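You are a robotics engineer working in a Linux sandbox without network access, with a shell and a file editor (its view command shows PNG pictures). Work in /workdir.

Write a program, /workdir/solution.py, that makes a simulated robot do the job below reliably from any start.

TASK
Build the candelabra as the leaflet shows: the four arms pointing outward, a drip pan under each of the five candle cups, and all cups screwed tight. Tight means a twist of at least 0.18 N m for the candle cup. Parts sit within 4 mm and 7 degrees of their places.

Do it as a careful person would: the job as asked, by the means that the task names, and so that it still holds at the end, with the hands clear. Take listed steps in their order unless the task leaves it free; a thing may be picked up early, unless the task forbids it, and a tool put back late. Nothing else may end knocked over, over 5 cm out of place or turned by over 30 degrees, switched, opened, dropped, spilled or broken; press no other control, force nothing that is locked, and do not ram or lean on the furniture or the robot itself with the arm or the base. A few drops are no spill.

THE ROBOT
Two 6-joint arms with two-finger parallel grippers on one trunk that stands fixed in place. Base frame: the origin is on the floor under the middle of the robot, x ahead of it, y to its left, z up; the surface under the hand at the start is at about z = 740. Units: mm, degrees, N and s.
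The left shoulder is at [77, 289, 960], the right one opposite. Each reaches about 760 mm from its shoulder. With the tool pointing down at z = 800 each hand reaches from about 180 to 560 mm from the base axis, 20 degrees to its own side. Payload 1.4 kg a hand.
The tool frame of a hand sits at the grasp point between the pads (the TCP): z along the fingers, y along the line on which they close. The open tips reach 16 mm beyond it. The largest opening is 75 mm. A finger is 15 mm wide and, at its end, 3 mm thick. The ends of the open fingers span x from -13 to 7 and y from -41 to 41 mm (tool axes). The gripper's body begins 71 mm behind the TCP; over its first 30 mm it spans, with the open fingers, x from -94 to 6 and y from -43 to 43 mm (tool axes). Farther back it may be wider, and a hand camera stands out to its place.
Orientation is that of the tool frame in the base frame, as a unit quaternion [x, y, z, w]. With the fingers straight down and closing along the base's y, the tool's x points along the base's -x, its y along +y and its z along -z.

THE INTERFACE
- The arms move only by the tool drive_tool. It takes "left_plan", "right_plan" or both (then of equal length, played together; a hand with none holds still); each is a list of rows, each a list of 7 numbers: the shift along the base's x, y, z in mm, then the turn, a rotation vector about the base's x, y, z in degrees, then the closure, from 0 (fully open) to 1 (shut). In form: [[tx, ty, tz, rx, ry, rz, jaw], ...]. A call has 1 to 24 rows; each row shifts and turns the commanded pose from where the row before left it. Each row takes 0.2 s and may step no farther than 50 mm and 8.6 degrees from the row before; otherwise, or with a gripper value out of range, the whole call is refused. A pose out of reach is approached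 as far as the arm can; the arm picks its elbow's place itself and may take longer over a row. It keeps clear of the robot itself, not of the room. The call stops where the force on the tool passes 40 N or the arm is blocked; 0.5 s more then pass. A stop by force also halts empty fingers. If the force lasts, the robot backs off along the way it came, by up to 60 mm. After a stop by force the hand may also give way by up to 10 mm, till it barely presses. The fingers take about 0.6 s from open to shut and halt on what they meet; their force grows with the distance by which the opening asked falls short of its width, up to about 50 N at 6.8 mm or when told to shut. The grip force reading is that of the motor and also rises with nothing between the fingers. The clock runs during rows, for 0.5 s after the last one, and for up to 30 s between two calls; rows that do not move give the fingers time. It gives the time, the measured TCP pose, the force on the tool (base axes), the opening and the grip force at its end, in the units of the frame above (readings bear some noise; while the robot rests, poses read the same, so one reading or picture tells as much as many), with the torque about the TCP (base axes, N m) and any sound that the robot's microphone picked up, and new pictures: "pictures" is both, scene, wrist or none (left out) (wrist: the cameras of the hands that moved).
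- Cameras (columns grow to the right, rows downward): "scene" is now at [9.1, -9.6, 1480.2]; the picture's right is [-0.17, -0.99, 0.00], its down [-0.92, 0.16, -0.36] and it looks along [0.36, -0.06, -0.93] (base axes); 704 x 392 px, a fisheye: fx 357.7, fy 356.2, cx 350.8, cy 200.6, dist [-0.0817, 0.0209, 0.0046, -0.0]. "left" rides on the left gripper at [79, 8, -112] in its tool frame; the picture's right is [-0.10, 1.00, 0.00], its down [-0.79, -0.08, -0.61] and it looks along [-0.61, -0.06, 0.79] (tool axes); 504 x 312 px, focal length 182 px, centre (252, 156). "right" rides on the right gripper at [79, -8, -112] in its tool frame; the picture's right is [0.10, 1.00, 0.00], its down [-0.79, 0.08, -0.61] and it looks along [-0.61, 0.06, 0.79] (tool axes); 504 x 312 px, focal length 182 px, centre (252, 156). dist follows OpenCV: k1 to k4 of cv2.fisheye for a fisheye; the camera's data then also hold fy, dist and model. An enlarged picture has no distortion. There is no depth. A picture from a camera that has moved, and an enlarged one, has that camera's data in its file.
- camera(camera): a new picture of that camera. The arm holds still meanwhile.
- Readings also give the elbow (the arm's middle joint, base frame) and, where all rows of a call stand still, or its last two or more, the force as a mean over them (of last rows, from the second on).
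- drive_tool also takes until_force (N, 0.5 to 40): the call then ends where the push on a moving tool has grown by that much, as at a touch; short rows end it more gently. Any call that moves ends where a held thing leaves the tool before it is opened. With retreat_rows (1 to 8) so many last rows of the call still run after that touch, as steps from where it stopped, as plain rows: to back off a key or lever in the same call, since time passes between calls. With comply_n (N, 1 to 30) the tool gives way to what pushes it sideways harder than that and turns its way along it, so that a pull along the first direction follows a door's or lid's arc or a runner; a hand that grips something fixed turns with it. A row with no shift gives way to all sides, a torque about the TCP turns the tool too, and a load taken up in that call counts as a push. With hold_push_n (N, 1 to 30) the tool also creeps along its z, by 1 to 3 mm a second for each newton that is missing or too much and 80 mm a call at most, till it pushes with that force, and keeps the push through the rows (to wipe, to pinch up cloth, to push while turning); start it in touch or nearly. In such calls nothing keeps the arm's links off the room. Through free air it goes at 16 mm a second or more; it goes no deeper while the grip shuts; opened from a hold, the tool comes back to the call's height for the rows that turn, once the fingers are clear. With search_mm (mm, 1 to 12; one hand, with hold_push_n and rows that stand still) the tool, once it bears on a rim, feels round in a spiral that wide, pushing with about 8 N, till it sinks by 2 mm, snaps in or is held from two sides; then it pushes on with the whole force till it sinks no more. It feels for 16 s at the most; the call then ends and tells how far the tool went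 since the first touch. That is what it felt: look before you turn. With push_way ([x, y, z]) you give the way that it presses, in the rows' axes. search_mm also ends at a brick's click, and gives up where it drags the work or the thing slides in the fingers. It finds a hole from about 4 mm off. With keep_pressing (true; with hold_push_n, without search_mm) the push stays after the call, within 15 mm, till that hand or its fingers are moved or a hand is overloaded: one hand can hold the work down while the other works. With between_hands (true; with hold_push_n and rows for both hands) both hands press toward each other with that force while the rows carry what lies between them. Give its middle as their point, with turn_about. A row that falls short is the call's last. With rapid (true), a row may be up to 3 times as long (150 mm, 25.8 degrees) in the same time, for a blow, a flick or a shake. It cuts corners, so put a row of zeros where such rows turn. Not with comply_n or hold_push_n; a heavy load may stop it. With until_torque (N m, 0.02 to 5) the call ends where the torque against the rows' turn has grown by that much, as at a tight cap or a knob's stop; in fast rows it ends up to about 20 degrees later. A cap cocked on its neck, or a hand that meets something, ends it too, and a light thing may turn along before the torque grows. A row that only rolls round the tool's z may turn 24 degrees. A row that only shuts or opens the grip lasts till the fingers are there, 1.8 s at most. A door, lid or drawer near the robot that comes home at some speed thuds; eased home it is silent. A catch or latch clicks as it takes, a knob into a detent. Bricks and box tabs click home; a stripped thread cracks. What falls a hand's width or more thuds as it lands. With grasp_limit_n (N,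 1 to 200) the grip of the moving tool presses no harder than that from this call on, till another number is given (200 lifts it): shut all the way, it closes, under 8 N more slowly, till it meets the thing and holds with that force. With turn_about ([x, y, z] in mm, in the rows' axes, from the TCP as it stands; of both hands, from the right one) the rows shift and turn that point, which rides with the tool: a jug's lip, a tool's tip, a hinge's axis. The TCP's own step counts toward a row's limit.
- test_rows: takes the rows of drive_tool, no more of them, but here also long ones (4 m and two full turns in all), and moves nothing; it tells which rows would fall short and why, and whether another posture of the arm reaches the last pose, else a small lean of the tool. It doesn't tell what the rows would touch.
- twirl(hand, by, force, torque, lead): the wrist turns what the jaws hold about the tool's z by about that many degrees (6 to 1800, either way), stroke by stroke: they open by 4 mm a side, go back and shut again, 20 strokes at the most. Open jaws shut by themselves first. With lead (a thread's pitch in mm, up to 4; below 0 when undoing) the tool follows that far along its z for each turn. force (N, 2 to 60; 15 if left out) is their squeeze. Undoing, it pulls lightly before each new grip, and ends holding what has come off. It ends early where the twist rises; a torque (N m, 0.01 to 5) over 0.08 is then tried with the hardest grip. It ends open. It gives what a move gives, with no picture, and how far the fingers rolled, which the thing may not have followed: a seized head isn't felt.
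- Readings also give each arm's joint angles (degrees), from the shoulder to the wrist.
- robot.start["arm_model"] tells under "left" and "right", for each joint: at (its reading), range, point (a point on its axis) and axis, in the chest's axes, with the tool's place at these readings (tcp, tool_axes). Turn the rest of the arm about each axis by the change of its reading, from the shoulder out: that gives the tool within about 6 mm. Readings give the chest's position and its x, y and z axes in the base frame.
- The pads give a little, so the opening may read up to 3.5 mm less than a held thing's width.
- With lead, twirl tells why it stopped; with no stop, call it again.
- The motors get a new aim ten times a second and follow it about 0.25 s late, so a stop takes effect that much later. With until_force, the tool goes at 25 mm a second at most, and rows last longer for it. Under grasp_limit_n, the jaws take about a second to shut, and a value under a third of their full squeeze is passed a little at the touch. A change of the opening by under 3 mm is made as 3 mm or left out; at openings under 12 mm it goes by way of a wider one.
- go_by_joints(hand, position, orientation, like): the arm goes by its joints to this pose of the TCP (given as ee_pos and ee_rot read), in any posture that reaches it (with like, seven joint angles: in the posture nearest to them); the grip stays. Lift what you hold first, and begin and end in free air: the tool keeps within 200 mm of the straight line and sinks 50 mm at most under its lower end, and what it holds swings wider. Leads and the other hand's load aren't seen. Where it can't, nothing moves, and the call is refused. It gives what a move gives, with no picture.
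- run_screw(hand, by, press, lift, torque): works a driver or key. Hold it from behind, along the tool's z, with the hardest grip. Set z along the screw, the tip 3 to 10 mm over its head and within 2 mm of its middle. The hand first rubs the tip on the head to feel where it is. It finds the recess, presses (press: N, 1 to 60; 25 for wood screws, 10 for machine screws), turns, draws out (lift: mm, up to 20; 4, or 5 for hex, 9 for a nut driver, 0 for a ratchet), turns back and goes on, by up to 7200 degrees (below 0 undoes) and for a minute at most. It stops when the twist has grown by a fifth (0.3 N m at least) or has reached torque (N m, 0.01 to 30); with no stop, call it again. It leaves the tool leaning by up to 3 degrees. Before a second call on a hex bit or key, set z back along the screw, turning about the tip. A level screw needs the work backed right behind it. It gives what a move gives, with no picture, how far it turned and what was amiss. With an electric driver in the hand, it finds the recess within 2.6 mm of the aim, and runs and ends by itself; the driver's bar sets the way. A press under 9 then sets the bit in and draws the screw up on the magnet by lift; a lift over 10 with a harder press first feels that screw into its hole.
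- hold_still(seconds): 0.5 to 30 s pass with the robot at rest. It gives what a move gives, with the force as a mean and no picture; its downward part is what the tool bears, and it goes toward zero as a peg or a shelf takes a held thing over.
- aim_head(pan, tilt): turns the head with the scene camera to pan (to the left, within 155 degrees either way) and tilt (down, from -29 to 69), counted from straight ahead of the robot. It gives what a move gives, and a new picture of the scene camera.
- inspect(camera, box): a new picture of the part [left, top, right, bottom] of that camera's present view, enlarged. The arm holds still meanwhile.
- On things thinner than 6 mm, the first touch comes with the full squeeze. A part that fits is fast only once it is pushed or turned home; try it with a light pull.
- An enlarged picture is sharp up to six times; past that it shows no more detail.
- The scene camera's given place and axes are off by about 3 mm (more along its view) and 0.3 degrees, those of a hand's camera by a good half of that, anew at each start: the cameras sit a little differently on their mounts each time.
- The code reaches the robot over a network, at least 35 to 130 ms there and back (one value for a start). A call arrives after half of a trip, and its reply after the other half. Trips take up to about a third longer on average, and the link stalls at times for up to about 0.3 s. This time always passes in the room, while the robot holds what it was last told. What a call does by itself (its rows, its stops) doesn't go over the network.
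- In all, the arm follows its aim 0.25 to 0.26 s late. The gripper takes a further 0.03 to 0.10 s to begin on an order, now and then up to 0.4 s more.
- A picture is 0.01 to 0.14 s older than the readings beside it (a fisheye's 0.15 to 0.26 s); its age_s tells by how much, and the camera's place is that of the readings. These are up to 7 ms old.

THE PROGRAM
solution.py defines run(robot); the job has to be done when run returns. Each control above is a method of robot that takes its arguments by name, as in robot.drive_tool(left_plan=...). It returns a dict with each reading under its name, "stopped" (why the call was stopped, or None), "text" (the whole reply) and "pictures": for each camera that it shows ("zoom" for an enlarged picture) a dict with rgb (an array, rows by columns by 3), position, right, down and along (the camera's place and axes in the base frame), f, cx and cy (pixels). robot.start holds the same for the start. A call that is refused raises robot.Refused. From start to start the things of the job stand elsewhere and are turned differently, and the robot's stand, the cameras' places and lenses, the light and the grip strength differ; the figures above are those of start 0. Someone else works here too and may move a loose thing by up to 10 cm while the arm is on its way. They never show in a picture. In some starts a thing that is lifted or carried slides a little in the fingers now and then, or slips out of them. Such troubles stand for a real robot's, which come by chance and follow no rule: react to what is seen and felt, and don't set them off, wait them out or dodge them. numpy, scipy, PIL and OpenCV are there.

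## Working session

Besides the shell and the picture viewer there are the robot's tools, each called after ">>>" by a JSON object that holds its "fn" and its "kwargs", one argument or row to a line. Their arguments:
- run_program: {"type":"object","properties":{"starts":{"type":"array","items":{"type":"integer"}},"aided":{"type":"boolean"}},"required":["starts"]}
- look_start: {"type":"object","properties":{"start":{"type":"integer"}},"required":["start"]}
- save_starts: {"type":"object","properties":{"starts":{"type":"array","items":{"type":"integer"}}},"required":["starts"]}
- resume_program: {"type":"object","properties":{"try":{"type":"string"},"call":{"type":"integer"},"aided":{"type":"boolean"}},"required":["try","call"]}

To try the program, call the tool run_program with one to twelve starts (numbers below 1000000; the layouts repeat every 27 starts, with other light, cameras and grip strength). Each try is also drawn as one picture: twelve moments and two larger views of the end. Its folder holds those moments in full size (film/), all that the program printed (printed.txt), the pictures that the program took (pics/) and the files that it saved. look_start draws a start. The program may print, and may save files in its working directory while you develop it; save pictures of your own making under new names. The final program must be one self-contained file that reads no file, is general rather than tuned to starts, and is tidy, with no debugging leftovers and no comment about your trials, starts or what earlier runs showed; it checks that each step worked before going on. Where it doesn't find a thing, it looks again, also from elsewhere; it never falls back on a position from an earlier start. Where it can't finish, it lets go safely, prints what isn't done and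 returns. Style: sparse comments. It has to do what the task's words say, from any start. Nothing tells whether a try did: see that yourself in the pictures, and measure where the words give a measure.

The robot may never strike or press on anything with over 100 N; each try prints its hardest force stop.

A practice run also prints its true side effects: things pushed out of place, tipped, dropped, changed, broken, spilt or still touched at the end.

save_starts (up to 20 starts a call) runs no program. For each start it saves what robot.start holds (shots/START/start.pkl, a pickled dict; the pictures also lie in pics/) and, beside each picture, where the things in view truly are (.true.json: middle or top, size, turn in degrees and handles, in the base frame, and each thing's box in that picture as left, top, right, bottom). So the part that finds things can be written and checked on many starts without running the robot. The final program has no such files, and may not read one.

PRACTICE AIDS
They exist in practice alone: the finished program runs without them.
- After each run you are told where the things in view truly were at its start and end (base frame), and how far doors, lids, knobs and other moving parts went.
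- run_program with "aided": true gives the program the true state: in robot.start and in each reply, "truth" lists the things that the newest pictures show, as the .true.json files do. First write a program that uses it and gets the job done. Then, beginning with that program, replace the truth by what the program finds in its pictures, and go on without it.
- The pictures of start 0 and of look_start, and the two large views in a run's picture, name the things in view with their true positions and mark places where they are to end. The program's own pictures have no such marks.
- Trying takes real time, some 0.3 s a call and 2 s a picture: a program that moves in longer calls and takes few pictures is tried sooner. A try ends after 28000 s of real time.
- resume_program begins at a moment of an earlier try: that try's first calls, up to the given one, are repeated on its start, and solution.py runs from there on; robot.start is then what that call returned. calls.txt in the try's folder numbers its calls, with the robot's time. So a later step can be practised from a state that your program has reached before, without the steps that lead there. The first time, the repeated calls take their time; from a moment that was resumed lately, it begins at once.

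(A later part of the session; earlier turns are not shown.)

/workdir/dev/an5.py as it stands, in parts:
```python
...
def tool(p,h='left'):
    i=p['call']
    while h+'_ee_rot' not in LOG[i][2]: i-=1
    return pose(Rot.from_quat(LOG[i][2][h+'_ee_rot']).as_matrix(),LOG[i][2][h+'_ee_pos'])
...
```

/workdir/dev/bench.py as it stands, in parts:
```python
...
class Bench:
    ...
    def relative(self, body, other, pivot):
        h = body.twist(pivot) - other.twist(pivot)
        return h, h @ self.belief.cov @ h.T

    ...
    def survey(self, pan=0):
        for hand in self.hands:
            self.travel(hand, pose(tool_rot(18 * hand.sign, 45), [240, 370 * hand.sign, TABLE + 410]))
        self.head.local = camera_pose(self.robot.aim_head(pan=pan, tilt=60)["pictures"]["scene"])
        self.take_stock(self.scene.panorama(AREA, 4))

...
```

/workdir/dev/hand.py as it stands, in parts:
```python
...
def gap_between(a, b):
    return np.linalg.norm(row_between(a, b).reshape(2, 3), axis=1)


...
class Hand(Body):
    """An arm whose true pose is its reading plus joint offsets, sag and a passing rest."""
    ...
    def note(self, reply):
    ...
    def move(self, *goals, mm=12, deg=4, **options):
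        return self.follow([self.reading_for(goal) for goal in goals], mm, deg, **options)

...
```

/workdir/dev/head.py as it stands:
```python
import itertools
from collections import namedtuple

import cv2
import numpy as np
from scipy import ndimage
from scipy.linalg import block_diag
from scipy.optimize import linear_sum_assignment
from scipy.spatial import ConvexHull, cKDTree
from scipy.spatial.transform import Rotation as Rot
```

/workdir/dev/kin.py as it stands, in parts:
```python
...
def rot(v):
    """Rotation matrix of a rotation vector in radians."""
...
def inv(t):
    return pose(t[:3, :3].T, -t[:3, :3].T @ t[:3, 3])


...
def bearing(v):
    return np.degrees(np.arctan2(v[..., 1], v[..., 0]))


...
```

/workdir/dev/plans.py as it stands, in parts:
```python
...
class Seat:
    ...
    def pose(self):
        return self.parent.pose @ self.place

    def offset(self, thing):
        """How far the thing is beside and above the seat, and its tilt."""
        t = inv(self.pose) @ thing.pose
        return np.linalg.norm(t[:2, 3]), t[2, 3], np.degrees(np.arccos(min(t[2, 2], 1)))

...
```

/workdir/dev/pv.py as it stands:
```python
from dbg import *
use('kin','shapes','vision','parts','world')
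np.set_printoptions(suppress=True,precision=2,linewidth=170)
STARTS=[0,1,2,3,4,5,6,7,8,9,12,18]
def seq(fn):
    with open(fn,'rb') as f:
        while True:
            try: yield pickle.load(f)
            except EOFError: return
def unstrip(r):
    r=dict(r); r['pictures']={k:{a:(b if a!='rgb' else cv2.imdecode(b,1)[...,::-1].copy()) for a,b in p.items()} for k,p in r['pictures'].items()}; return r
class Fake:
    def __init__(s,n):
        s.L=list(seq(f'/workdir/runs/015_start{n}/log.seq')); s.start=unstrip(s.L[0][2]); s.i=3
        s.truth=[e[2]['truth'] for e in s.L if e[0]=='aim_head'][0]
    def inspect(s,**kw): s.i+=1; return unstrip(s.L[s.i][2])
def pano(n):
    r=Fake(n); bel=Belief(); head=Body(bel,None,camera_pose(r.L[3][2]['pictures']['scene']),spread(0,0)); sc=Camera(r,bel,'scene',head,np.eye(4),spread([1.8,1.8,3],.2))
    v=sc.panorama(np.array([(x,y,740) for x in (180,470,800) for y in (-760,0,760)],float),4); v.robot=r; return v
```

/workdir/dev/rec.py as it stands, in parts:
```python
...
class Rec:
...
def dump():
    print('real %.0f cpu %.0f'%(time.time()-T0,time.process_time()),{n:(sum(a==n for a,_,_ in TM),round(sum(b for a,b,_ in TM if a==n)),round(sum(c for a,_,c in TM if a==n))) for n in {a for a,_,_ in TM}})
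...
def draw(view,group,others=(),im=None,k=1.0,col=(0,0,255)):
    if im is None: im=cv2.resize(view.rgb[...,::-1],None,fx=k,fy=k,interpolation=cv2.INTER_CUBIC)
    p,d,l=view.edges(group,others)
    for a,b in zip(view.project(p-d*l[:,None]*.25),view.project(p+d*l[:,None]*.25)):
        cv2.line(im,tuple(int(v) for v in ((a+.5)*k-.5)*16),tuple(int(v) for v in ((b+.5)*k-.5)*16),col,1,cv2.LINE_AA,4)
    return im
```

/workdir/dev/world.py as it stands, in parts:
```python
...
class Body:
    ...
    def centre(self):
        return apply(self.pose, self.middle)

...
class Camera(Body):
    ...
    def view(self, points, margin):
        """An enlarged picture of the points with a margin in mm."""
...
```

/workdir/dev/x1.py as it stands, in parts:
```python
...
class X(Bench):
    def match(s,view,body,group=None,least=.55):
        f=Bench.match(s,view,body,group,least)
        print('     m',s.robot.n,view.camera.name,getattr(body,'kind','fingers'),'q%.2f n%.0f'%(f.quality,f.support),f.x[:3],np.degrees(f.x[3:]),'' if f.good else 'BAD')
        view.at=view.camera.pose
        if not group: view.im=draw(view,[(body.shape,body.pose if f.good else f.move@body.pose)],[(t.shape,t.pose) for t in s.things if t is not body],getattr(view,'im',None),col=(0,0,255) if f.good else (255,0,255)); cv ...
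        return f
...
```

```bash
    def release(self, hand, opening, parent, local, doubt, rise):
        thing, hand.held = hand.held, None
        hand.grip(opening)
        thing.put(parent, local, doubt)
        hand.move(raised(hand.pose, rise), mm=16)

    def stand(self, hand, opening):
        """Lets go of a thing that rests on the table, and checks that it stands."""
        thing = hand.held
        self.release(hand, opening, None, pose(aligned(thing.pose, UP)[:3, :3], [*thing.pose[:2, 3], TABLE]), ON_TABLE, 50)
        if not self.look(hand.camera, thing, 20):
            raise Failed(f"the {thing.kind} did not stay where it was put")

    def put_down(self, hand, goal):
        spot, opening = self.ending(hand, goal)
        self.travel(hand, raised(spot, 55) @ inv(hand.held.local))
        self.check_hold(hand)
        hand.settle(raised(spot, 6) @ inv(hand.held.local), 1.5, 0.5)
        hand.lower(12)
        self.stand(hand, opening)
E
cat > job.py <<'E'


# How much room the building needs round the foot's axis while a part of each kind is still to be fetched.
ELBOW_ROOM = {"stem": 80, "bead": 80, "hub": 80, "arm": 95, "neck": 120, "pan": 120, "cup": 120, "rack": 70}
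NUDGES = np.array([(0, 0, 0), (0, 0, 0), (1.2, 0, 0), (-1.2, 0, 0), (0, 1.2, 0), (0, -1.2, 0)])
CUP_REST, PITCH = 3.9, 1.0


class Job(Bench):
    def __init__(self, robot):
        super().__init__(robot)
        self.foot, self.troubles = None, 0

    def persist(self, step, *arguments):
        """Repeats a step, taking stock anew after each trouble."""
        trouble = None
        while True:
            try:
                if trouble:
                    self.recover()
                return step(*arguments)
            except Failed as error:
                trouble, self.troubles = error, self.troubles + 1
                if self.troubles > 24:
                    raise

    def empty(self, hand):
        """Sets down what the hand still holds."""
        thing = hand.held
        if thing and hand.width > hand.grasped / 2:
            try:
                return self.put_down(hand, self.free_spots(thing))
            except Failed:
                if not hand.held:
                    return
                hand.lower(hand.pose[2, 3] - TABLE)
        if thing:
            hand.grip(min(OPEN, hand.grasped + 16))
            hand.held = None
            self.things.remove(thing)

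    def recover(self):
        for hand in self.hands:
            self.empty(hand)
        self.survey()

    def find(self, kind):
        """The loose parts of a kind; looks again, also from the hands, if there are none."""
        for hand in [None, *self.hands]:
            if self.loose(kind):
                break
            if hand:
                self.park(hand)
                view = hand.camera.panorama(AREA, 3)
                view.blind = self.blind
                self.take_stock(view)
            else:
                self.survey()
        if not self.loose(kind):
            raise Failed(f"no {kind} was found")
        return self.loose(kind)

    def begin(self):
        self.foot = self.find("foot")[0]
        self.foot.built = True
        self.site = min((np.array([x, y, TABLE]) for x in range(300, 600, 15) for y in range(-105, 106, 15)), key=self.site_cost)
        for hand in self.hands:
            self.park(hand)
            if not self.look(hand.camera, self.foot, 70):
                raise Failed("the foot was not in its place")
            for thing in sorted(self.loose(), key=lambda t: np.linalg.norm(t.centre - self.site - [60, 0, 0]))[:6]:
                self.look(hand.camera, thing, 25)

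    def intrudes(self, points, kind, site):
        """Which points are in the way of the foot going to the site, or of the building there."""
        start, p = self.foot.pose[:2, 3] - site[:2], points[:, :2] - site[:2]
        along = np.clip(p @ start / (start @ start + 1e-6), 0, 1)[:, None] * start
        ahead = p @ start < start @ start
        return (np.linalg.norm(p, axis=1) < ELBOW_ROOM[kind]) | ahead & (np.linalg.norm(p - along, axis=1) < 70)

    def in_the_way(self, site):
        return [t for t in self.loose(*ELBOW_ROOM) if self.intrudes(t.cloud, t.kind, site).any()]

    def site_cost(self, site):
        """Weighs the reach to the far cups against the parts that would have to be moved."""
        reach = max(np.linalg.norm(site[:2] + [54, 54 * h.sign] - h.chain.point[0, :2]) for h in self.hands)
        moves = sum({"rack": 100, "arm": 3}.get(t.kind, 1.2) for t in self.in_the_way(site))
        cramped = max(0, 68 - self.inside(site)) + max(0, 200 - np.linalg.norm(self.fixtures - site - 100 * UP, axis=1).min()) / 10
        return moves + cramped + (max(0, reach - 420) / 32) ** 2 + abs(site[1]) / 80

    def free_spots(self, thing, count=30):
        """A goal of standing places that are well away from everything else."""
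        grid = np.mgrid[230:660:20, -520:521:20, TABLE:TABLE + 1].reshape(3, -1).T
        rest = pose(np.eye(3), thing.shape.middle * [-1, -1, 0])
        radius = np.linalg.norm(apply(rest, thing.shape.cloud)[:, :2], axis=1).max()
        free = cKDTree(np.vstack([self.fixtures, *(t.cloud for t in self.things if t is not thing)])[:, :2]).query(grid[:, :2])[0] - radius
        fine = (free > 22) & np.array([self.inside(p) > radius + 25 for p in grid])
        for shift in radius * SPINS[::6, :3, 0]:
            fine &= ~self.intrudes(grid + 1.3 * shift, "pan", self.site)
        reach = np.min([np.linalg.norm(grid[:, :2] - h.chain.point[0, :2], axis=1) for h in self.hands], 0)
        costs = 150 / np.clip(free, 1, 70) + np.maximum(np.abs(reach - 350) - 60, 0) / 25 + np.linalg.norm(grid - thing.centre, axis=1) / 150
        best = [i for i in np.argsort(costs) if fine[i]][:count]
        if not best:
            raise Failed("the table had no free spot")
        ways = [[moved(spin @ rest, grid[i] + h * UP) for h in (0, 25, 55)] for i in best for spin in SPINS]
        return Goal(np.array(ways), np.repeat(costs[best], len(SPINS)))

    def shift(self, thing, goal):
        """Moves a thing to another place on the table, if it can be taken."""
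        plan = self.plan(thing, [goal])[0]
        if plan.hand:
            self.pick(thing, plan)
            self.put_down(plan.hand, goal)
        return bool(plan.hand)

    def make_room(self, thing):
        near = sorted((t for t in self.loose() if t is not thing and not t.built), key=lambda t: np.linalg.norm(t.centre - thing.centre))
        if not any(self.shift(t, self.free_spots(t)) for t in near[:3]):
            raise Failed(f"the {thing.kind} could not be taken")

    def bring_foot(self):
        """Clears the site and slides the foot there by its rod."""
        foot = self.foot
        while things := [t for t in self.in_the_way(self.site) if t.kind != "rack"]:
            if not any(self.shift(t, self.free_spots(t)) for t in things):
                self.make_room(things[0])
        if np.linalg.norm(foot.pose[:3, 3] - self.site) > 18:
            ways = [[pose(rz(turn) @ foot.pose[:3, :3], self.site + h * UP) for h in (0, 50)] for turn in TURNS]
            goal = Goal(np.array(ways), np.abs(wrapped(TURNS)) / 30)
            plan = self.plan(foot, [goal])[0]
            if not plan.hand:
                raise Failed("the foot could not be reached")
            hand = plan.hand
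            self.take(foot, plan)
            start, strain, end = hand.pose, hand.strain, self.ending(hand, goal)[0]
            turn = wrapped(bearing(end[:3, 0]) - bearing(foot.pose[:3, 0]))
            way = [moved(swung(start, foot.pose, s * turn), s * (self.site - foot.pose[:3, 3]) * [1, 1, 0] + 5 * UP)
                   for s in np.linspace(0, 1, 8)]
            hand.move(*way, raised(way[-1], -5), mm=8)
            hand.relax(strain)
            self.stand(hand, 30)
            if np.linalg.norm(foot.pose[:3, 3] - self.site) > 25:
                raise Failed("the foot did not get to the site")
        self.site = foot.pose[:3, 3].copy()

    def relay(self, thing, goal):
        """Sets a thing down where, and turned so that, it can be taken for the goal."""
        spots, kept = self.free_spots(thing, 400), thing.local
        spots = spots.ways.reshape(-1, len(SPINS), 3, 4, 4)
        chosen = []
        for spot in spots:
            if len(chosen) < 10 and all(np.linalg.norm(spot[0, 0] - other[0, 0]) > 75 for other in chosen):
                chosen.append(spot)
        ways, costs = [], []
        for spot in chosen:
            for turns in [spot] if thing.shape.round else spot[::3, None]:
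                thing.local = turns[0, 0]
                ways += list(turns)
                costs += [self.plan(thing, [goal])[0].cost] * len(turns)
        thing.local = kept
        return self.shift(thing, Goal(np.array(ways), np.array(costs)))

    def choose(self, seats):
        """The part, seat and grasp to go on with, so that the other seats stay easy to fill."""
        for _ in range(4):
            things, goals = self.find(seats[0].kind), [seat.goal() for seat in seats]
            plans = [self.plan(thing, goals) for thing in things]
            costs = np.array([[plan.cost for plan in row] for row in plans])
            i, k = min(zip(*linear_sum_assignment(np.minimum(costs, 60))), key=lambda pair: costs[pair])
            if costs[i, k] < 30 or not self.relay(things[i], goals[k]):
                if plans[i][k].hand:
                    return things[i], seats[k], plans[i][k]
                self.make_room(things[i])
        raise Failed(f"no grasp served for a {seats[0].kind}")

    def sight(self, camera, seat, thing=None):
        """Looks at a seat, and in the same picture at a thing by it."""
        mouth = apply(seat.pose, seat.entry * UP if seat.kind != "arm" else 24 * UP)
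        view = self.picture(camera, np.vstack([mouth, mouth - 25 * UP, *([thing.cloud] if thing else [])]), 25)
        seen = [self.see(view, t) for t in self.things
                if t.built and t is not thing and np.linalg.norm(t.cloud - mouth, axis=1).min() < 22]
        return (not thing or self.see(view, thing)) and any(seen)

    def measure(self, hand, seat, thing, doubt):
        """Where a thing is by its seat, as seen from two sides; None if it is not seen."""
        thing.loosen(doubt)
        seen = [self.sight(h.camera, seat, thing) for h in (hand, self.other(hand))]
        if not all(seen):
            seen.append(self.sight(self.scene, seat, thing))
        return seat.offset(thing) if any(seen) else None

    def insert(self, hand, seat):
        """Brings the held part onto its seat, or as far down the rod as the hand can go."""
        thing = hand.held
        end, opening = self.ending(hand, seat.goal())
        drop, tool = (inv(seat.pose) @ end)[2, 3], end @ inv(thing.local)

        def aim(height, nudge=0):
            t = seat.pose
            r = aligned(tool @ thing.local, t[:3, 2])[:3, :3] if thing.shape.round else t[:3, :3]
            return pose(r, apply(t, height * UP) + nudge) @ inv(thing.local)

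        self.travel(hand, aim(seat.entry + 30))
        self.check_hold(hand)
        self.foot.loosen(spread([0.7, 0.7, 0], [0, 0, 1.5]))
        work = np.vstack([t.cloud for t in self.things if t.built])
        if not any([self.see(self.picture(h.camera, work, 12), self.foot, whole=True) for h in (self.other(hand), hand)]):
            raise Failed("the foot was not in its place")
        self.sight(hand.camera, seat)
        rest = CUP_REST * (seat.kind == "cup")
        for nudge in NUDGES:
            hand.settle(aim(seat.entry + 7), 1.5)
            self.check_hold(hand)
            if not self.measure(hand, seat, thing, spread(0.3, 0.5)):
                continue
            strain = hand.strain
            hand.move(aim(seat.entry + 3.5, nudge))
            hand.settle(aim(seat.entry + 1.5, nudge), 0.45, 0.6, thing.local[:3, 3])
            hand.lower(seat.offset(thing)[1] - max(seat.entry - 7, rest - 1))
            offset = self.measure(hand, seat, thing, spread(1, 2))
            if hand.width < hand.grasped / 2:
                return opening
            if offset and offset[0] < 2 and offset[1] < max(seat.entry - 4, rest + 1.3):
                break
            hand.relax(strain)
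        else:
            raise Failed(f"the {thing.kind} would not go on")
        hand.lower(offset[1] - (drop if drop > 1 else rest - 3), 6 if seat.kind == "arm" else 3.5)
        return opening

    def leave(self, hand, seat, opening, height=0):
        """Lets go of a part on its seat and checks that it is there."""
        thing = hand.held
        local = raised(seat.place, height)
        if thing.shape.round:
            local[:3, :3] = aligned(inv(seat.parent.pose) @ thing.pose, UP)[:3, :3]
        self.release(hand, opening, seat.parent, local, spread([0.35, 0.35, 0.5], [0.6, 1.2, 1.5]),
                     np.clip(seat.entry + 40 - seat.offset(thing)[1], 40, 110))
        offset = self.measure(hand, seat, thing, spread([0.5, 0.5, 3], 1.5))
        if not offset or offset[0] > 2.5 or offset[1] > height + 2.5 or offset[2] > 6:
            self.things.remove(thing)
            raise Failed(f"the {thing.kind} was not on its seat")
        thing.put(seat.parent, local, spread([0.35, 0.35, 0.5], [0.6, 1.2, 1.5]))
        thing.built, seat.thing = True, thing

    def fill_one(self, seats):
        thing, seat, plan = self.choose([seat for seat in seats if not seat.thing])
        hand = plan.hand
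        self.pick(thing, plan)
        opening = self.insert(hand, seat)
        if seat.kind == "cup":
            hand.move(*(raised(swung(hand.pose, seat.pose, -deg), -0.5) for deg in range(10, 51, 10)), deg=10, rapid=True)
        self.leave(hand, seat, opening, CUP_REST * (seat.kind == "cup"))
        return seat

    def stroke(self, cup):
        """The hand and the tool poses for the longest clear turn of a cup."""
        best = -np.inf, None, None
        for hand, lean in itertools.product(self.hands, range(10, 41, 5)):
            points = self.obstacles(self.post(self.other(hand)), cup)
            first = grasp_pose(apply(cup.pose, 25 * UP), 12, aligned(np.eye(4), cup.pose[:3, 2])[:3, 1], lean)
            tools = np.array([swung(first, cup.pose, -turn) for turn in TURNS])
            fine = hand.chain.room(hand.joints_for(tools)) > 3
            fine[fine] = [clearance(t, points, 29, 42) > 3 for t in tools[fine]]
            for i in np.flatnonzero(fine):
                span = 10 * (np.argmin(np.r_[np.roll(fine, -i)[:18], False]) - 1)
                score = span - 1.5 * lean - 20 * (gap_between(hand.pose, cup.pose)[0] > 150)
                if span >= 40 and score > best[0]:
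                    best = score, hand, [swung(tools[i], cup.pose, -turn) for turn in np.linspace(0, span, span // 24 + 2)]
        if not best[1]:
            raise Failed("no hand could turn a cup")
        return best[1:]

    def screw(self, seat):
        """Turns a cup down stroke by stroke and tightens it."""
        cup = seat.thing
        hand, tools = self.stroke(cup)
        centre, middle, readings = cup.centre, len(tools) // 2, []
        self.park(self.other(hand))
        hand.opening = 42
        self.travel(hand, standoff(tools[middle], 40))
        if not self.measure(hand, seat, cup, spread([0, 0, 1.5], 0)):
            raise Failed("a cup was not in its place")
        hand.move(*(moved(t, cup.centre - centre) for t in tools[middle:-1]), deg=8)
        for tool in tools[::-1]:
            hand.move(moved(tool, cup.centre - centre), deg=8)
            self.look(hand.camera, cup)
            readings.insert(0, hand.reading_for(moved(tool, cup.centre - centre)))
        hand.follow(readings[:1], 8, 4)
        rows = [row_between(a, b) for a, b in zip(readings, readings[1:])]
        tight = self.drive(hand, rows, seat.offset(cup)[1])
        hand.move(*(pose(t[:3, :3], hand.pose[:3, 3] + t[:3, 3] - tools[0][:3, 3]) for t in tools[1:middle + 1]), deg=8)
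        hand.move(standoff(hand.pose, 45))
        cup.put(seat.parent, pose(cup.local[:3, :3], seat.place[:3, 3]), spread([0.35, 0.35, 0.5], 0.8))
        offset = self.measure(hand, seat, cup, spread([0.3, 0.3, 2], 1))
        if not tight or not offset or offset[1] > 1.5:
            raise Failed("a cup was not tight")

    def drive(self, hand, rows, height):
        """Works the stroke from its start till the twist holds; ends there, open."""
        span, still = abs(np.sum(rows, 0)[5]), np.zeros(6)
        sink = np.r_[0, 0, -PITCH * span / 360, 0, 0, 0]
        back, twists = [], []

        def undo(done):
            return [np.r_[still, 41], *(-row for row in done[::-1]), still]

        for k in range(int(360 * (height + 2.5) / PITCH / span) + 1):
            if hand.play([*back, np.r_[still, 0], rows[0] + sink, *rows[1:]], rapid=True, grasp_limit_n=24):
                return False
            back = undo(rows)
            twists.append(hand.torque[2])
            if k * span > 360 * (height - 1.5) / PITCH and np.mean(twists[-2:]) > 0.16:
                break
        hand.play([*back, np.r_[still, 0]], rapid=True, grasp_limit_n=40)
        steps, loaded, free = [row / 4 for row in rows for _ in range(4)], [], []
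        while len(loaded) < min(12, len(steps) - 4):
            hand.play([steps[len(loaded)]])
            loaded.append(hand.torque[2])
        hand.grip(41)
        for step in steps[len(loaded):len(loaded) + 4]:
            hand.play([step])
            free.append(hand.torque[2])
        hand.play(undo(steps[:len(loaded) + len(free)])[1:])
        self.record = twists, loaded, free
        return np.mean(loaded[-5:]) - np.mean(free) > 0.1

    def fill(self, kind, places):
        """Fills seats, each given by its parent, its pose there and its entry."""
        seats = [Seat(kind, *place) for place in places]
        for _ in seats:
            seat = self.persist(self.fill_one, seats)
            if kind == "cup":
                self.persist(self.screw, seat)
        return [seat.thing for seat in seats]

    def thread(self, kind, height):
        return self.fill(kind, [(self.foot, raised(np.eye(4), height), ROD - height)])[0]

    def build(self):
        for hand in self.hands:
            self.calibrate(hand)
        self.persist(self.begin)
        self.persist(self.bring_foot)
        self.thread("stem", 34)
        self.thread("bead", 79)
        hub = self.thread("hub", 97)
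        arms = self.fill("arm", [(hub, spin @ pose(np.eye(3), [SOCKET, 0, 2]), 24) for spin in SPINS[::9]])
        self.thread("neck", 130.4)
        self.thread("pan", 166.4)
        self.thread("cup", 171.1)
        for kind, height in (("pan", 40), ("cup", 44.7)):
            self.fill(kind, [(arm, pose(np.eye(3), [STUD, 0, height]), 52 - height) for arm in arms])


def run(robot):
    job = Job(robot)
    try:
        job.build()
    except (Failed, robot.Refused) as error:
        built = [t.kind for t in job.things if t.built]
        missing = ", ".join(f"{n - built.count(kind)} {kind}" for kind, n in COUNTS.items() if kind in GRIPS and built.count(kind) < n)
        print(f"Not done: {error}. Not mounted: {missing or 'nothing'}.")
    for hand in job.hands:
        try:
            job.empty(hand)
            job.park(hand)
        except (Failed, robot.Refused) as error:
            print(f"The {hand.side} hand is not parked: {error}.")
E
sed -i 's/^from scipy.linalg import block_diag/from scipy.linalg import block_diag\nfrom scipy.optimize import linear_sum_assignment/' head.py
cat > mock.py <<'E'
from pv import *
import builtins
use('hand','finder','plans','bench','job')
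D=pickle.load(open('sight.pkl','rb'))
def furn(n):
    fn=f'/tmp/furn{n}.pkl'
    if not os.path.exists(fn):
        v=pano(n); pickle.dump((Finder(v).furniture(),v.robot.start),open(fn,'wb'))
    return pickle.load(open(fn,'rb'))
class Robot:
    class Refused(Exception): pass
    def __init__(s,start):
        s.start=start; s.r={k:v for k,v in start.items() if k!='pictures'}; s.clock=0; s.n=0; s.worst=[]
    def drive_tool(s,rapid=False,**kw):
        side='left' if 'left_plan' in kw else 'right'; h=s.job.hands[side=='right']; t=h.read; J=s.job; s.n+=1; s.clock+=.5
        pts=J.obstacles(J.other(h).pose,h.held); g=99; rm=99; stopped=None; w=h.width
        for row in kw[side+'_plan']:
            k=3 if rapid else 1; assert np.linalg.norm(row[:3])<=50*k and np.linalg.norm(row[3:6])<=8.6*k,row
            t=pose(rot(np.radians(row[3:6]))@t[:3,:3],t[:3,3]+row[:3]); s.clock+=.2
            w=75*(1-row[6]) or s.width
            if h.held and h.held.kind!='foot':
                p=t@h.held.local; floor=TABLE
                if J.seat and np.linalg.norm(J.seat.pose[:2,3]-p[:2,3])<3: floor=J.seat.pose[2,3]+CUP_REST*(J.seat.kind=='cup')
                if p[2,3]<floor and p[2,2]>.99 and row[2]<0: t=raised(t,floor-p[2,3])
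            if row[6]<1 or h.held: g=min(g,clearance(t,pts,w,w,20))
            q=h.chain.solve(t); rm=min(rm,np.nan_to_num(np.minimum(q-h.chain.range[:,0],h.chain.range[:,1]-q),nan=-99).min())
        if g<1 or rm<1: print('    !! gap %.1f room %.0f'%(g,rm),[f.name for f in traceback.extract_stack()[-6:-2]])
        if rm==-99: q=h.q
        Q=np.zeros(7); Q[JOINTS]=q
        s.r.update({side+'_ee_pos':t[:3,3],side+'_ee_rot':Rot.from_matrix(t[:3,:3]).as_quat(),side+'_joint angles':Q,side+'_gripper_width':w,side+'_torque':[0,0,.3*(w<35)],side+'_ft_force':[0,0,-3*h.strain[2]],'stopped':stopped})
        return dict(s.r)
import traceback
class M(Job):
    seat=None
    def calibrate(s,h): pass
    def picture(s,*a): return None
    def see(s,*a,**k): return True
    def survey(s):
        for hand in s.hands: s.travel(hand, pose(tool_rot(18 * hand.sign, 45), [240, 370 * hand.sign, TABLE + 410]))
        if s.table is None:
            s.table,s.leaflet=s.furn; s.fixtures=np.vstack([PLATFORM,s.leaflet,walls(s.table)])
            s.things=[Thing(s.belief,k,t,ON_TABLE) for k,t in s.layout]
    def recover(s):
        print('    RECOVER',s.err); 
        if s.troubles>2: s.troubles=99; raise Failed('mock')
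        Job.recover(s)
    def persist(s,step,*a):
        def f(*a):
            try: return step(*a)
            except Failed as e: s.err=(str(e),[f.name for f in traceback.extract_tb(e.__traceback__)][1:]); raise
        return Job.persist(s,f,*a)
    def take(s,t,p):
        s.robot.width=p.width; s.seat=None
        s.log.append('%s%s%.0f/%.0f%s'%(t.kind,p.hand.side[0].upper(),np.degrees(np.arccos(-p.tool[2,2])),p.cost,'*' if p.opening-p.width<12 else '')); Job.take(s,t,p)
    def put_down(s,*a): s.log[-1]+='>'; Job.put_down(s,*a)
    def insert(s,h,seat):
        s.seat=seat; o=Job.insert(s,h,seat); d=seat.offset(h.held)[1]
        if d>5: s.log[-1]+='v%.0f'%d
        return o
    def stroke(s,c):
        h,T=Job.stroke(s,c); s.robot.width=29; s.log.append('(%s %.0f %.0f)'%(h.side[0],np.degrees(np.arccos(-T[0][2,2])),gap_between(T[0],T[1])[1]*(len(T)-1))); return h,T
def trial(n,layout=None,cls=M):
    f,start=furn(n); r=Robot(start); j=cls(r); r.job=j; j.furn=f; j.layout=layout or D[n]; j.log=[]; t0=time.time()
    try: j.build(); ok='ok'
    except Failed as e: ok='FAILED '+str(e)
    print(n,ok,'site',j.site[:2].round(),'%ds robot %d calls %ds cpu'%(r.clock,r.n,time.time()-t0),' '.join(j.log),flush=True); return j
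if __name__=='__main__':
    for n in map(int,sys.argv[1:]) if len(sys.argv)>1 else STARTS: trial(n)
E
export OMP_NUM_THREADS=1 OPENBLAS_NUM_THREADS=1; timeout 550 python3 mock.py 0
```

```text
/dev/vda        252G  2.0G   80G   3% /
525M	../runs
    !! gap 5.4 room 1 ['take', 'take', 'travel', 'follow']
    !! gap 7.5 room 1 ['insert', 'insert', 'travel', 'follow']
    RECOVER ('the cup would not go on', ['fill_one', 'insert', 'insert'])
    RECOVER ('the cup would not go on', ['fill_one', 'insert', 'insert'])
    RECOVER ('the cup would not go on', ['fill_one', 'insert', 'insert'])
0 FAILED mock site [375. -15.] 566s robot 460 calls 16s cpu panR15/3> beadL30/7> footR40/2 stemL40/6v48 beadL35/3v8 hubL20/2 armL15/4v5 armL15/7 armL20/7*v5 armL25/10 neckR20/5 panR15/0 cupR15/4> cupR15/4> cupR15/4
```

```bash
cd /workdir/dev; python3 - <<'E'
s=open('mock.py').read()
s=s.replace("t=h.read; J=s.job;","c=s.cmd.get(side,h.read); J=s.job;").replace("s.worst=[]","s.cmd={}")
s=s.replace("t=pose(rot(np.radians(row[3:6]))@t[:3,:3],t[:3,3]+row[:3]);","t=c=s.cmd[side]=pose(rot(np.radians(row[3:6]))@c[:3,:3],c[:3,3]+row[:3]);")
s=s.replace(" and row[2]<0: t=raised",": t=raised").replace("rm<1:","rm<-1:").replace("-3*h.strain[2]","3*(t-c)[2,3]")
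open('mock.py','w').write(s)
E
export OMP_NUM_THREADS=1 OPENBLAS_NUM_THREADS=1; (timeout 550 python3 mock.py 0 1 2 3 4 5 > /tmp/m1.txt 2>&1 &  timeout 550 python3 mock.py 6 7 8 9 12 18 > /tmp/m2.txt 2>&1; wait); cat /tmp/m1.txt /tmp/m2.txt
```

```text
0 ok site [375. -15.] 931s robot 610 calls 32s cpu panR15/3> beadL30/7> footR40/2 stemL40/6v48 beadL35/3v8 hubL20/2 armL15/4 armL15/7 armL20/7* armL25/10 neckR20/5 panR15/0 cupR15/4 (r 10 170) panR15/0 panR15/0 panR20/1 panR15/1 cupR10/3 (r 10 170) cupR20/5 (r 10 170) cupL30/6 (l 10 170) cupL15/7 (l 10 170)
    !! gap 8.2 room -99 ['leave', 'release', 'move', 'follow']
1 ok site [375.  15.] 920s robot 605 calls 27s cpu panR15/5> panR15/5> footR40/2 stemL40/6v48 beadL35/3v8 hubL20/2 armL15/4 armL30/4 armL25/7 armL10/13* neckL20/5 panR15/0 cupR15/4 (r 10 170) panR15/0 panR15/0 panR15/0 panR30/4 cupR10/3 (r 10 170) cupR15/4 (r 10 170) cupR15/5 (r 10 170) cupR25/5 (l 10 170)
2 ok site [360.  15.] 987s robot 643 calls 41s cpu panR15/4> panR15/4> armL20/9> cupR10/4> footL40/2 stemL45/7v40 beadL35/3v8 hubL20/2 armL30/3 armL15/4 armR25/8 armL25/12 neckL20/4 panR15/0 cupR15/4 (r 10 170) panR15/0 panR15/0 panR15/0 panL5/7 cupL10/4 (l 10 170) cupR15/4 (r 10 170) cupR10/9 (r 10 170) cupR15/14 (r 10 170)
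    !! gap -1.0 room 5 ['take', 'take', 'travel', 'follow']
3 ok site [360.   0.] 952s robot 634 calls 34s cpu panR15/5> panR15/5> panR15/5> cupR10/4> footR40/2 stemL45/6v40 beadL35/3v8 hubL30/7* armL30/3 armL20/12 armL15/12 armL10/19 neckL20/5 panR15/0 cupR15/4 (r 10 170) panR15/0 panR15/0 panR15/1 panR20/1 cupR10/4 (r 10 170) cupR15/4 (r 10 170) cupR10/5 (r 10 170) cupR35/11 (l 10 170)
4 ok site [360. -15.] 940s robot 619 calls 28s cpu panR15/4> panL15/5> neckR20/10> footR40/2 stemL40/7v48 beadL35/3v8 hubL20/2 armL30/3 armL15/4 armL15/7 armR25/7 neckR20/4 panR15/0 cupR15/4 (r 10 170) panL15/0 panR15/0 panR15/0 panR15/1 cupR10/3 (r 10 170) cupR10/3 (r 10 170) cupR10/4 (r 10 170) cupR20/4 (l 10 170)
5 ok site [360.  30.] 996s robot 644 calls 51s cpu panR15/4> cupR10/5> cupL10/6> cupL15/6> footL40/2 stemL45/6v40 beadL35/3v8 hubL20/2 armL30/5 armL15/5 armL15/8 armL5/15 neckL20/4 panR15/0 cupR15/4 (r 10 170) panL15/0 panR15/0 panR20/1 panR15/10 cupR15/4 (r 10 170) cupR5/6 (r 10 170) cupL10/6 (l 10 170) cupR20/6 (r 10 170)
    RECOVER ('no way was clear', ['fill_one', 'pick', 'take', 'take', 'travel'])
    RECOVER ('no way was clear', ['fill_one', 'pick', 'take', 'take', 'travel'])
    RECOVER ('no way was clear', ['fill_one', 'pick', 'take', 'take', 'travel'])
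6 FAILED mock site [360.  15.] 132s robot 74 calls 5s cpu panR15/5> panR15/4> panL15/4> cupR10/6> footR40/2 stemR40/6 stemR40/6 stemR40/6
    RECOVER ('no way was clear', ['fill_one', 'pick', 'take', 'take', 'travel'])
    RECOVER ('no grasp served for a arm', ['fill_one', 'choose'])
    RECOVER ('no grasp served for a arm', ['fill_one', 'choose'])
7 FAILED mock site [435. -15.] 432s robot 287 calls 268s cpu panL15/5> stemL40/6> footR40/1 stemL45/6 stemL45/6v40 beadL35/3v8 hubL25/2 armR15/3 armL20/3 armR10/13 neckL20/7> panR35/7> neckL20/6> neckL20/6> neckL20/6> neckL20/6> neckL20/6> neckL20/6>
    !! gap 8.1 room -99 ['leave', 'release', 'move', 'follow']
8 ok site [390.  15.] 962s robot 630 calls 30s cpu panR15/4> panL15/4> beadR30/8> footL40/2 stemR45/6v40 beadR35/3v8 hubL20/2 armR15/2 armL15/2 armL30/7 armL30/15 neckL25/5 panL15/0 cupR20/5 (r 10 160) panR15/0 panR15/0 panR15/1 panR25/2 cupR10/4 (r 10 170) cupR15/4 (r 10 170) cupR25/5 (l 10 170) cupR45/11 (r 10 170)
9 ok site [360.  30.] 916s robot 597 calls 63s cpu panR15/4> footL40/2 stemR45/6v40 beadL35/3v8 hubL40/5 armL30/4 armL15/7 armL15/9 armL15/31* neckL20/4 panR15/0 cupL15/4 (l 10 170) panR15/0 panR15/0 panL15/0 panL25/2 cupR10/3 (r 10 170) cupR15/4 (r 10 170) cupR30/6 (l 10 170) cupR35/9 (r 10 170)
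    RECOVER ('no way was clear', ['fill_one', 'pick', 'take', 'take', 'travel'])
    RECOVER ('no way was clear', ['fill_one', 'pick', 'take', 'take', 'travel'])
    RECOVER ('no way was clear', ['fill_one', 'pick', 'take', 'take', 'travel'])
12 FAILED mock site [360.   0.] 289s robot 176 calls 11s cpu panL15/4> panR15/4> cupR10/5> cupR10/6> cupR10/5> footL40/2 stemR40/6v48 beadR35/3v8 hubL20/2 armL15/3 armR30/3 armR30/3 armR30/3
18 ok site [375. -15.] 923s robot 612 calls 34s cpu panR15/5> cupR10/3> footR40/2 stemL40/6v48 beadL35/3v8 hubL25/2 armR15/2 armL15/3 armL15/4 armL30/8 neckL20/4 panR15/0 cupR15/4 (r 10 170) panR15/0 panR15/1 panR15/1 panR20/1 cupR10/4 (r 10 170) cupR20/5 (r 10 170) cupR35/8 (l 10 170) cupR0/9 (r 10 170)
```

```bash
cd /workdir/dev; sed -i 's/np.clip(seat.entry + 40 - seat.offset(thing)\[1\], 40, 110)/np.clip(seat.entry + 30 - seat.offset(thing)[1], 32, 110)/' job.py
cat > dj.py <<'E'
import traceback
DBG=open('dbg.txt','w'); _print=builtins.print
def print(*a): _print(*a,file=DBG,flush=True)
_Job=Job
class Job(_Job):
    def say(s,*a): print('%d t%.0f'%(s.robot.n,s.robot.clock),*a)
    def match(s,view,body,group,others=(),prior=None,least=.5):
        f=_Job.match(s,view,body,group,others,prior,least)
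        print('     m',s.robot.n,view.camera.name,getattr(body,'kind','fingers')+'+'*(len(group)>1),'q%.2f n%.0f'%(f.quality,f.support),f.x[:3],np.degrees(f.x[3:]),'' if f.good else 'BAD')
        if s.robot.n>s.robot.left:
            view.im=draw(view,[(a,f.move@b) for a,b in group] if not f.good else [(a,body.pose@inv(group[0][1])@b) for a,b in group] if len(group)==1 else [(a,f.move@b) for a,b in group],others,getattr(view,'im',None),col=(0,0,255) if f.good else (255,0,255)) if not f.good or len(group)>1 else (setattr(view,'at',view.camera.pose) or draw(view,[(body.shape,body.pose)],others,getattr(view,'im',None)))
            cv2.imwrite('v%04d.jpg'%s.robot.n,view.im,[1,85])
        return f
    def persist(s,step,*a):
        def f(*a):
            try: return step(*a)
            except Failed as e: s.say('TROUBLE',e,[f.name for f in traceback.extract_tb(e.__traceback__)][1:]); s.notes.append('%d %s'%(s.robot.n,e)); raise
        return _Job.persist(s,f,*a)
    notes=[]
    def recover(s):
        try: _Job.recover(s)
        except Failed as e: s.say('TROUBLE in recover',e,[f.name for f in traceback.extract_tb(e.__traceback__)][1:]); raise
    def take_stock(s,v):
        _Job.take_stock(s,v); s.say('stock',[(t.kind,*t.centre.round().astype(int).tolist(),round(float(t.pose[2,2]),2)) for t in s.things if not t.parent])
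    def begin(s): _Job.begin(s); s.say('site',s.site,[h.error[:6].round(1) for h in s.hands])
    def take(s,t,p):
        s.say('TAKE',t.kind,t.centre.round(),p.hand.side,'lean %.0f head %.0f cost %.1f open %.0f'%(np.degrees(np.arccos(-p.tool[2,2])),bearing(p.tool[:3,1])-90,p.cost,p.opening))
        try: _Job.take(s,t,p)
        finally: s.say('  width',p.hand.width,p.width,p.hand.force)
    def put_down(s,h,g): s.say('PUT',h.held.kind); _Job.put_down(s,h,g)
    def measure(s,h,seat,t,d):
        o=_Job.measure(s,h,seat,t,d); c=s.relative(t,seat.parent,t.pose[:3,3])[1]
        s.say('  measure',np.array(o) if o else None,seat.pose[:3,:3]@(inv(seat.pose)@t.pose)[:3,3],'sd',np.sqrt(np.diag(c)[:3]),'F',h.force,'w',h.width); return o
    def insert(s,h,seat):
        s.say('INSERT',seat.kind,seat.pose[:3,3].round()); h.seat=seat
        try: return _Job.insert(s,h,seat)
        finally: s.say('  inserted',np.array(seat.offset(h.held)),h.force); h.seat=None
    def stroke(s,c):
        h,T=_Job.stroke(s,c); s.say('SCREW',h.side,'lean %.0f span %.0f'%(np.degrees(np.arccos(-T[0][2,2])),gap_between(T[0],T[1])[1]*(len(T)-1))); return h,T
    def drive(s,h,rows,height):
        r=_Job.drive(s,h,rows,height); s.say('  drive',r,'h %.1f'%height,*map(np.array,s.record)); return r
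_play=Hand.play
def play(s,rows,**k):
    r=_play(s,rows,**k); seat=getattr(s,'seat',None)
    print('     p',s.robot.n,s.side[0],len(rows),s.pose[:3,3].round(1),'st',s.strain.round(1),'F',s.force,'T',s.torque[2],'w',s.width,*(['off',seat.pose[:3,:3]@(inv(seat.pose)@s.held.pose)[:3,3]] if seat and s.held else []))
    return r
Hand.play=play
_run=run
def run(robot):
    robot=Rec(robot)
    try: _run(robot)
    finally:
        dump(); _print('calls',robot.n,'clock %.0f'%robot.clock,'; '.join(Job.notes)[:300],open('dbg.txt').read()[-330:].split('real')[0][-60:] if Job.notes else '')
E
cat > mk.sh <<'E'
#!/bin/bash
cd /workdir/dev; cat head.py kin.py shapes.py > ../solution.py; printf '\n\n' >> ../solution.py; cat vision.py parts.py world.py hand.py finder.py plans.py bench.py job.py "$@" >> ../solution.py; python3 -m py_compile ../solution.py; rm -rf ../__pycache__
E
./mk.sh rec.py dj.py; cat > /tmp/smoke.py <<'E'
import sys,os; sys.path.insert(0,'/workdir/dev'); os.chdir('/tmp')
from pv import Fake,unstrip
import runpy
g=runpy.run_path('/workdir/solution.py')
F=Fake(9)
class R:
    class Refused(Exception): pass
    start=F.start
    def inspect(s,**k): return F.inspect(**k)
    def aim_head(s,**k): return unstrip(F.L[3][2])
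r=g['Rec'](R()); j=g['Job'](r); j.travel=lambda *a:0
for h,i in zip(j.hands,(1,2)): h.note(F.L[i][2])
j.survey(); F.i=3; j.survey()
print(open('dbg.txt').read()[-4200:])
E
python3 /tmp/smoke.py
```

```text
     m 9 scene bead q0.96 n26 [-0.01 -0.01  0.01] [ 0.   -0.01 -0.1 ] 
     m 9 scene rack q0.92 n217 [-0.75 -0.43  0.2 ] [ 0.06 -0.11 -0.04] 
     m 9 scene cup q0.86 n46 [-1.11 -0.26  0.01] [-0.   -0.01  0.05] 
     m 9 scene cup q0.85 n43 [-1.52 -0.79  0.  ] [ 0.01 -0.01 -0.04] 
     m 9 scene hub q0.85 n45 [-2.97 -1.98 -0.  ] [ 0.01 -0.02 -0.07] 
     m 9 scene cup q0.83 n40 [-1.93 -0.38  0.  ] [-0.   -0.02  0.05] 
     m 9 scene cup q0.82 n34 [-2.86 -0.33 -0.  ] [ 0.   -0.01  0.04] 
     m 9 scene cup q0.82 n35 [-2.67 -0.3   0.  ] [ 0.   -0.01  0.12] 
     m 9 scene arm q0.81 n66 [-2.06 -1.08 -0.14] [-0.15  0.37  0.08] 
     m 9 scene stem q0.76 n37 [-1.99 -0.97 -0.  ] [-0.   -0.   -0.16] 
     m 9 scene arm q0.75 n54 [-2.27 -1.31 -0.46] [-0.02 -0.05 -0.  ] 
     m 9 scene neck q0.74 n34 [-3.23 -1.75 -0.01] [-0.    0.    0.01] 
     m 9 scene foot q0.75 n95 [-2.69 -0.44  0.11] [ 0.01 -0.08 -0.51] 
     m 9 scene arm q0.70 n53 [-3.35 -2.19  0.01] [-0.   -0.01 -0.08] 
     m 9 scene arm q0.69 n55 [-3.44 -2.65  0.01] [ 0.    0.   -0.16] 
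     m 9 scene pan q0.69 n49 [-2.95  0.64  0.01] [-0.01 -0.03 -0.05] 
     m 9 scene pan q0.69 n45 [-3.73  0.43  0.01] [-0.   -0.03  0.11] 
     m 9 scene pan q0.68 n49 [-3.23 -1.    0.01] [ 0.01 -0.02 -0.18] 
     m 9 scene pan q0.66 n42 [-4.2  -0.57  0.01] [-0.   -0.03  0.31] 
     m 9 scene pan q0.63 n51 [-2.62 -0.45  0.04] [ 0.01 -0.03 -0.37] 
9 t7 stock [('bead', 582, 182, 749, 1.0), ('rack', 404, 309, 749, 1.0), ('cup', 328, -130, 757, 1.0), ('cup', 391, 170, 757, 1.0), ('hub', 676, 450, 753, 1.0), ('cup', 439, -85, 757, 1.0), ('cup', 608, -51, 757, 1.0), ('cup', 534, -69, 757, 1.0), ('arm', 326, 234, 747, 0.02), ('stem', 317, 191, 763, 1.0), ('arm', 439, 345, 777, 1.0), ('neck', 586, 368, 758, 1.0), ('foot', 490, 31, 830, 1.0), ('arm', 505, 431, 766, 1.0), ('arm', 496, 520, 766, 1.0), ('pan', 470, -251, 746, 1.0), ('pan', 570, -151, 746, 1.0), ('pan', 455, 181, 746, 1.0), ('pan', 595, 70, 746, 1.0), ('pan', 326, 61, 746, 1.0)]
     m 18 scene bead q0.97 n27 [-0.08 -0.02  0.13] [-0.01 -0.07 -0.02] 
     m 18 scene rack q0.95 n217 [ 0.3   0.28 -0.67] [0.   0.22 0.07] 
     m 18 scene cup q0.86 n46 [-0.07  0.04  0.22] [-0.   -0.1   0.27] 
     m 18 scene cup q0.86 n43 [ 0.1   0.06 -0.14] [ 0.13 -0.18  0.  ] 
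     m 18 scene hub q0.85 n46 [-0.02 -0.01  0.08] [ 0.14 -0.2  -0.03] 
     m 18 scene cup q0.85 n40 [ 0.07 -0.01 -0.03] [-0.03 -0.21  0.15] 
     m 18 scene cup q0.83 n34 [0.   0.01 0.03] [ 0.07 -0.17  0.11] 
     m 18 scene cup q0.82 n36 [-0.03  0.02  0.1 ] [ 0.06 -0.15 -0.59] 
     m 18 scene arm q0.81 n66 [ 0.06  0.03 -0.14] [-0.04  0.01 -0.02] 
     m 18 scene stem q0.77 n37 [-0.   -0.    0.01] [ 0.03 -0.01  0.12] 
     m 18 scene arm q0.75 n54 [ 0.14  0.12 -0.25] [-0.01 -0.03 -0.02] 
     m 18 scene neck q0.74 n34 [ 0.  0. -0.] [-0.04  0.03  0.09] 
     m 18 scene foot q0.76 n96 [-0.79 -0.06  1.17] [ 0.03 -0.03 -0.07] 
     m 18 scene arm q0.70 n53 [-0.45 -0.4   0.68] [ 0.07 -0.03  0.  ] 
     m 18 scene arm q0.70 n56 [-0.52 -0.6   0.77] [0.06 0.11 0.1 ] 
     m 18 scene pan q0.70 n50 [-0.25  0.15  0.45] [-0.08 -0.22  0.13] 
     m 18 scene pan q0.70 n46 [-0.31  0.09  0.45] [-0.03 -0.27  0.27] 
     m 18 scene pan q0.68 n49 [-0.22 -0.08  0.41] [ 0.1  -0.16 -0.22] 
     m 18 scene pan q0.67 n43 [-0.46 -0.06  0.65] [-0.02 -0.27  0.4 ] 
     m 18 scene pan q0.65 n52 [-0.55 -0.11  1.41] [ 0.15 -0.21 -0.34] 
18 t7 stock [('bead', 582, 182, 749, 1.0), ('rack', 404, 309, 749, 1.0), ('cup', 328, -130, 757, 1.0), ('cup', 391, 169, 757, 1.0), ('hub', 676, 450, 753, 1.0), ('cup', 439, -85, 757, 1.0), ('cup', 607, -51, 757, 1.0), ('cup', 533, -69, 757, 1.0), ('arm', 325, 234, 747, 0.02), ('stem', 317, 191, 763, 1.0), ('arm', 438, 345, 776, 1.0), ('neck', 586, 368, 758, 1.0), ('foot', 490, 31, 830, 1.0), ('arm', 504, 431, 766, 1.0), ('arm', 495, 520, 766, 1.0), ('pan', 469, -250, 746, 1.0), ('pan', 570, -151, 746, 1.0), ('pan', 455, 181, 746, 1.0), ('pan', 594, 70, 746, 1.0), ('pan', 326, 61, 746, 1.0)]
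```

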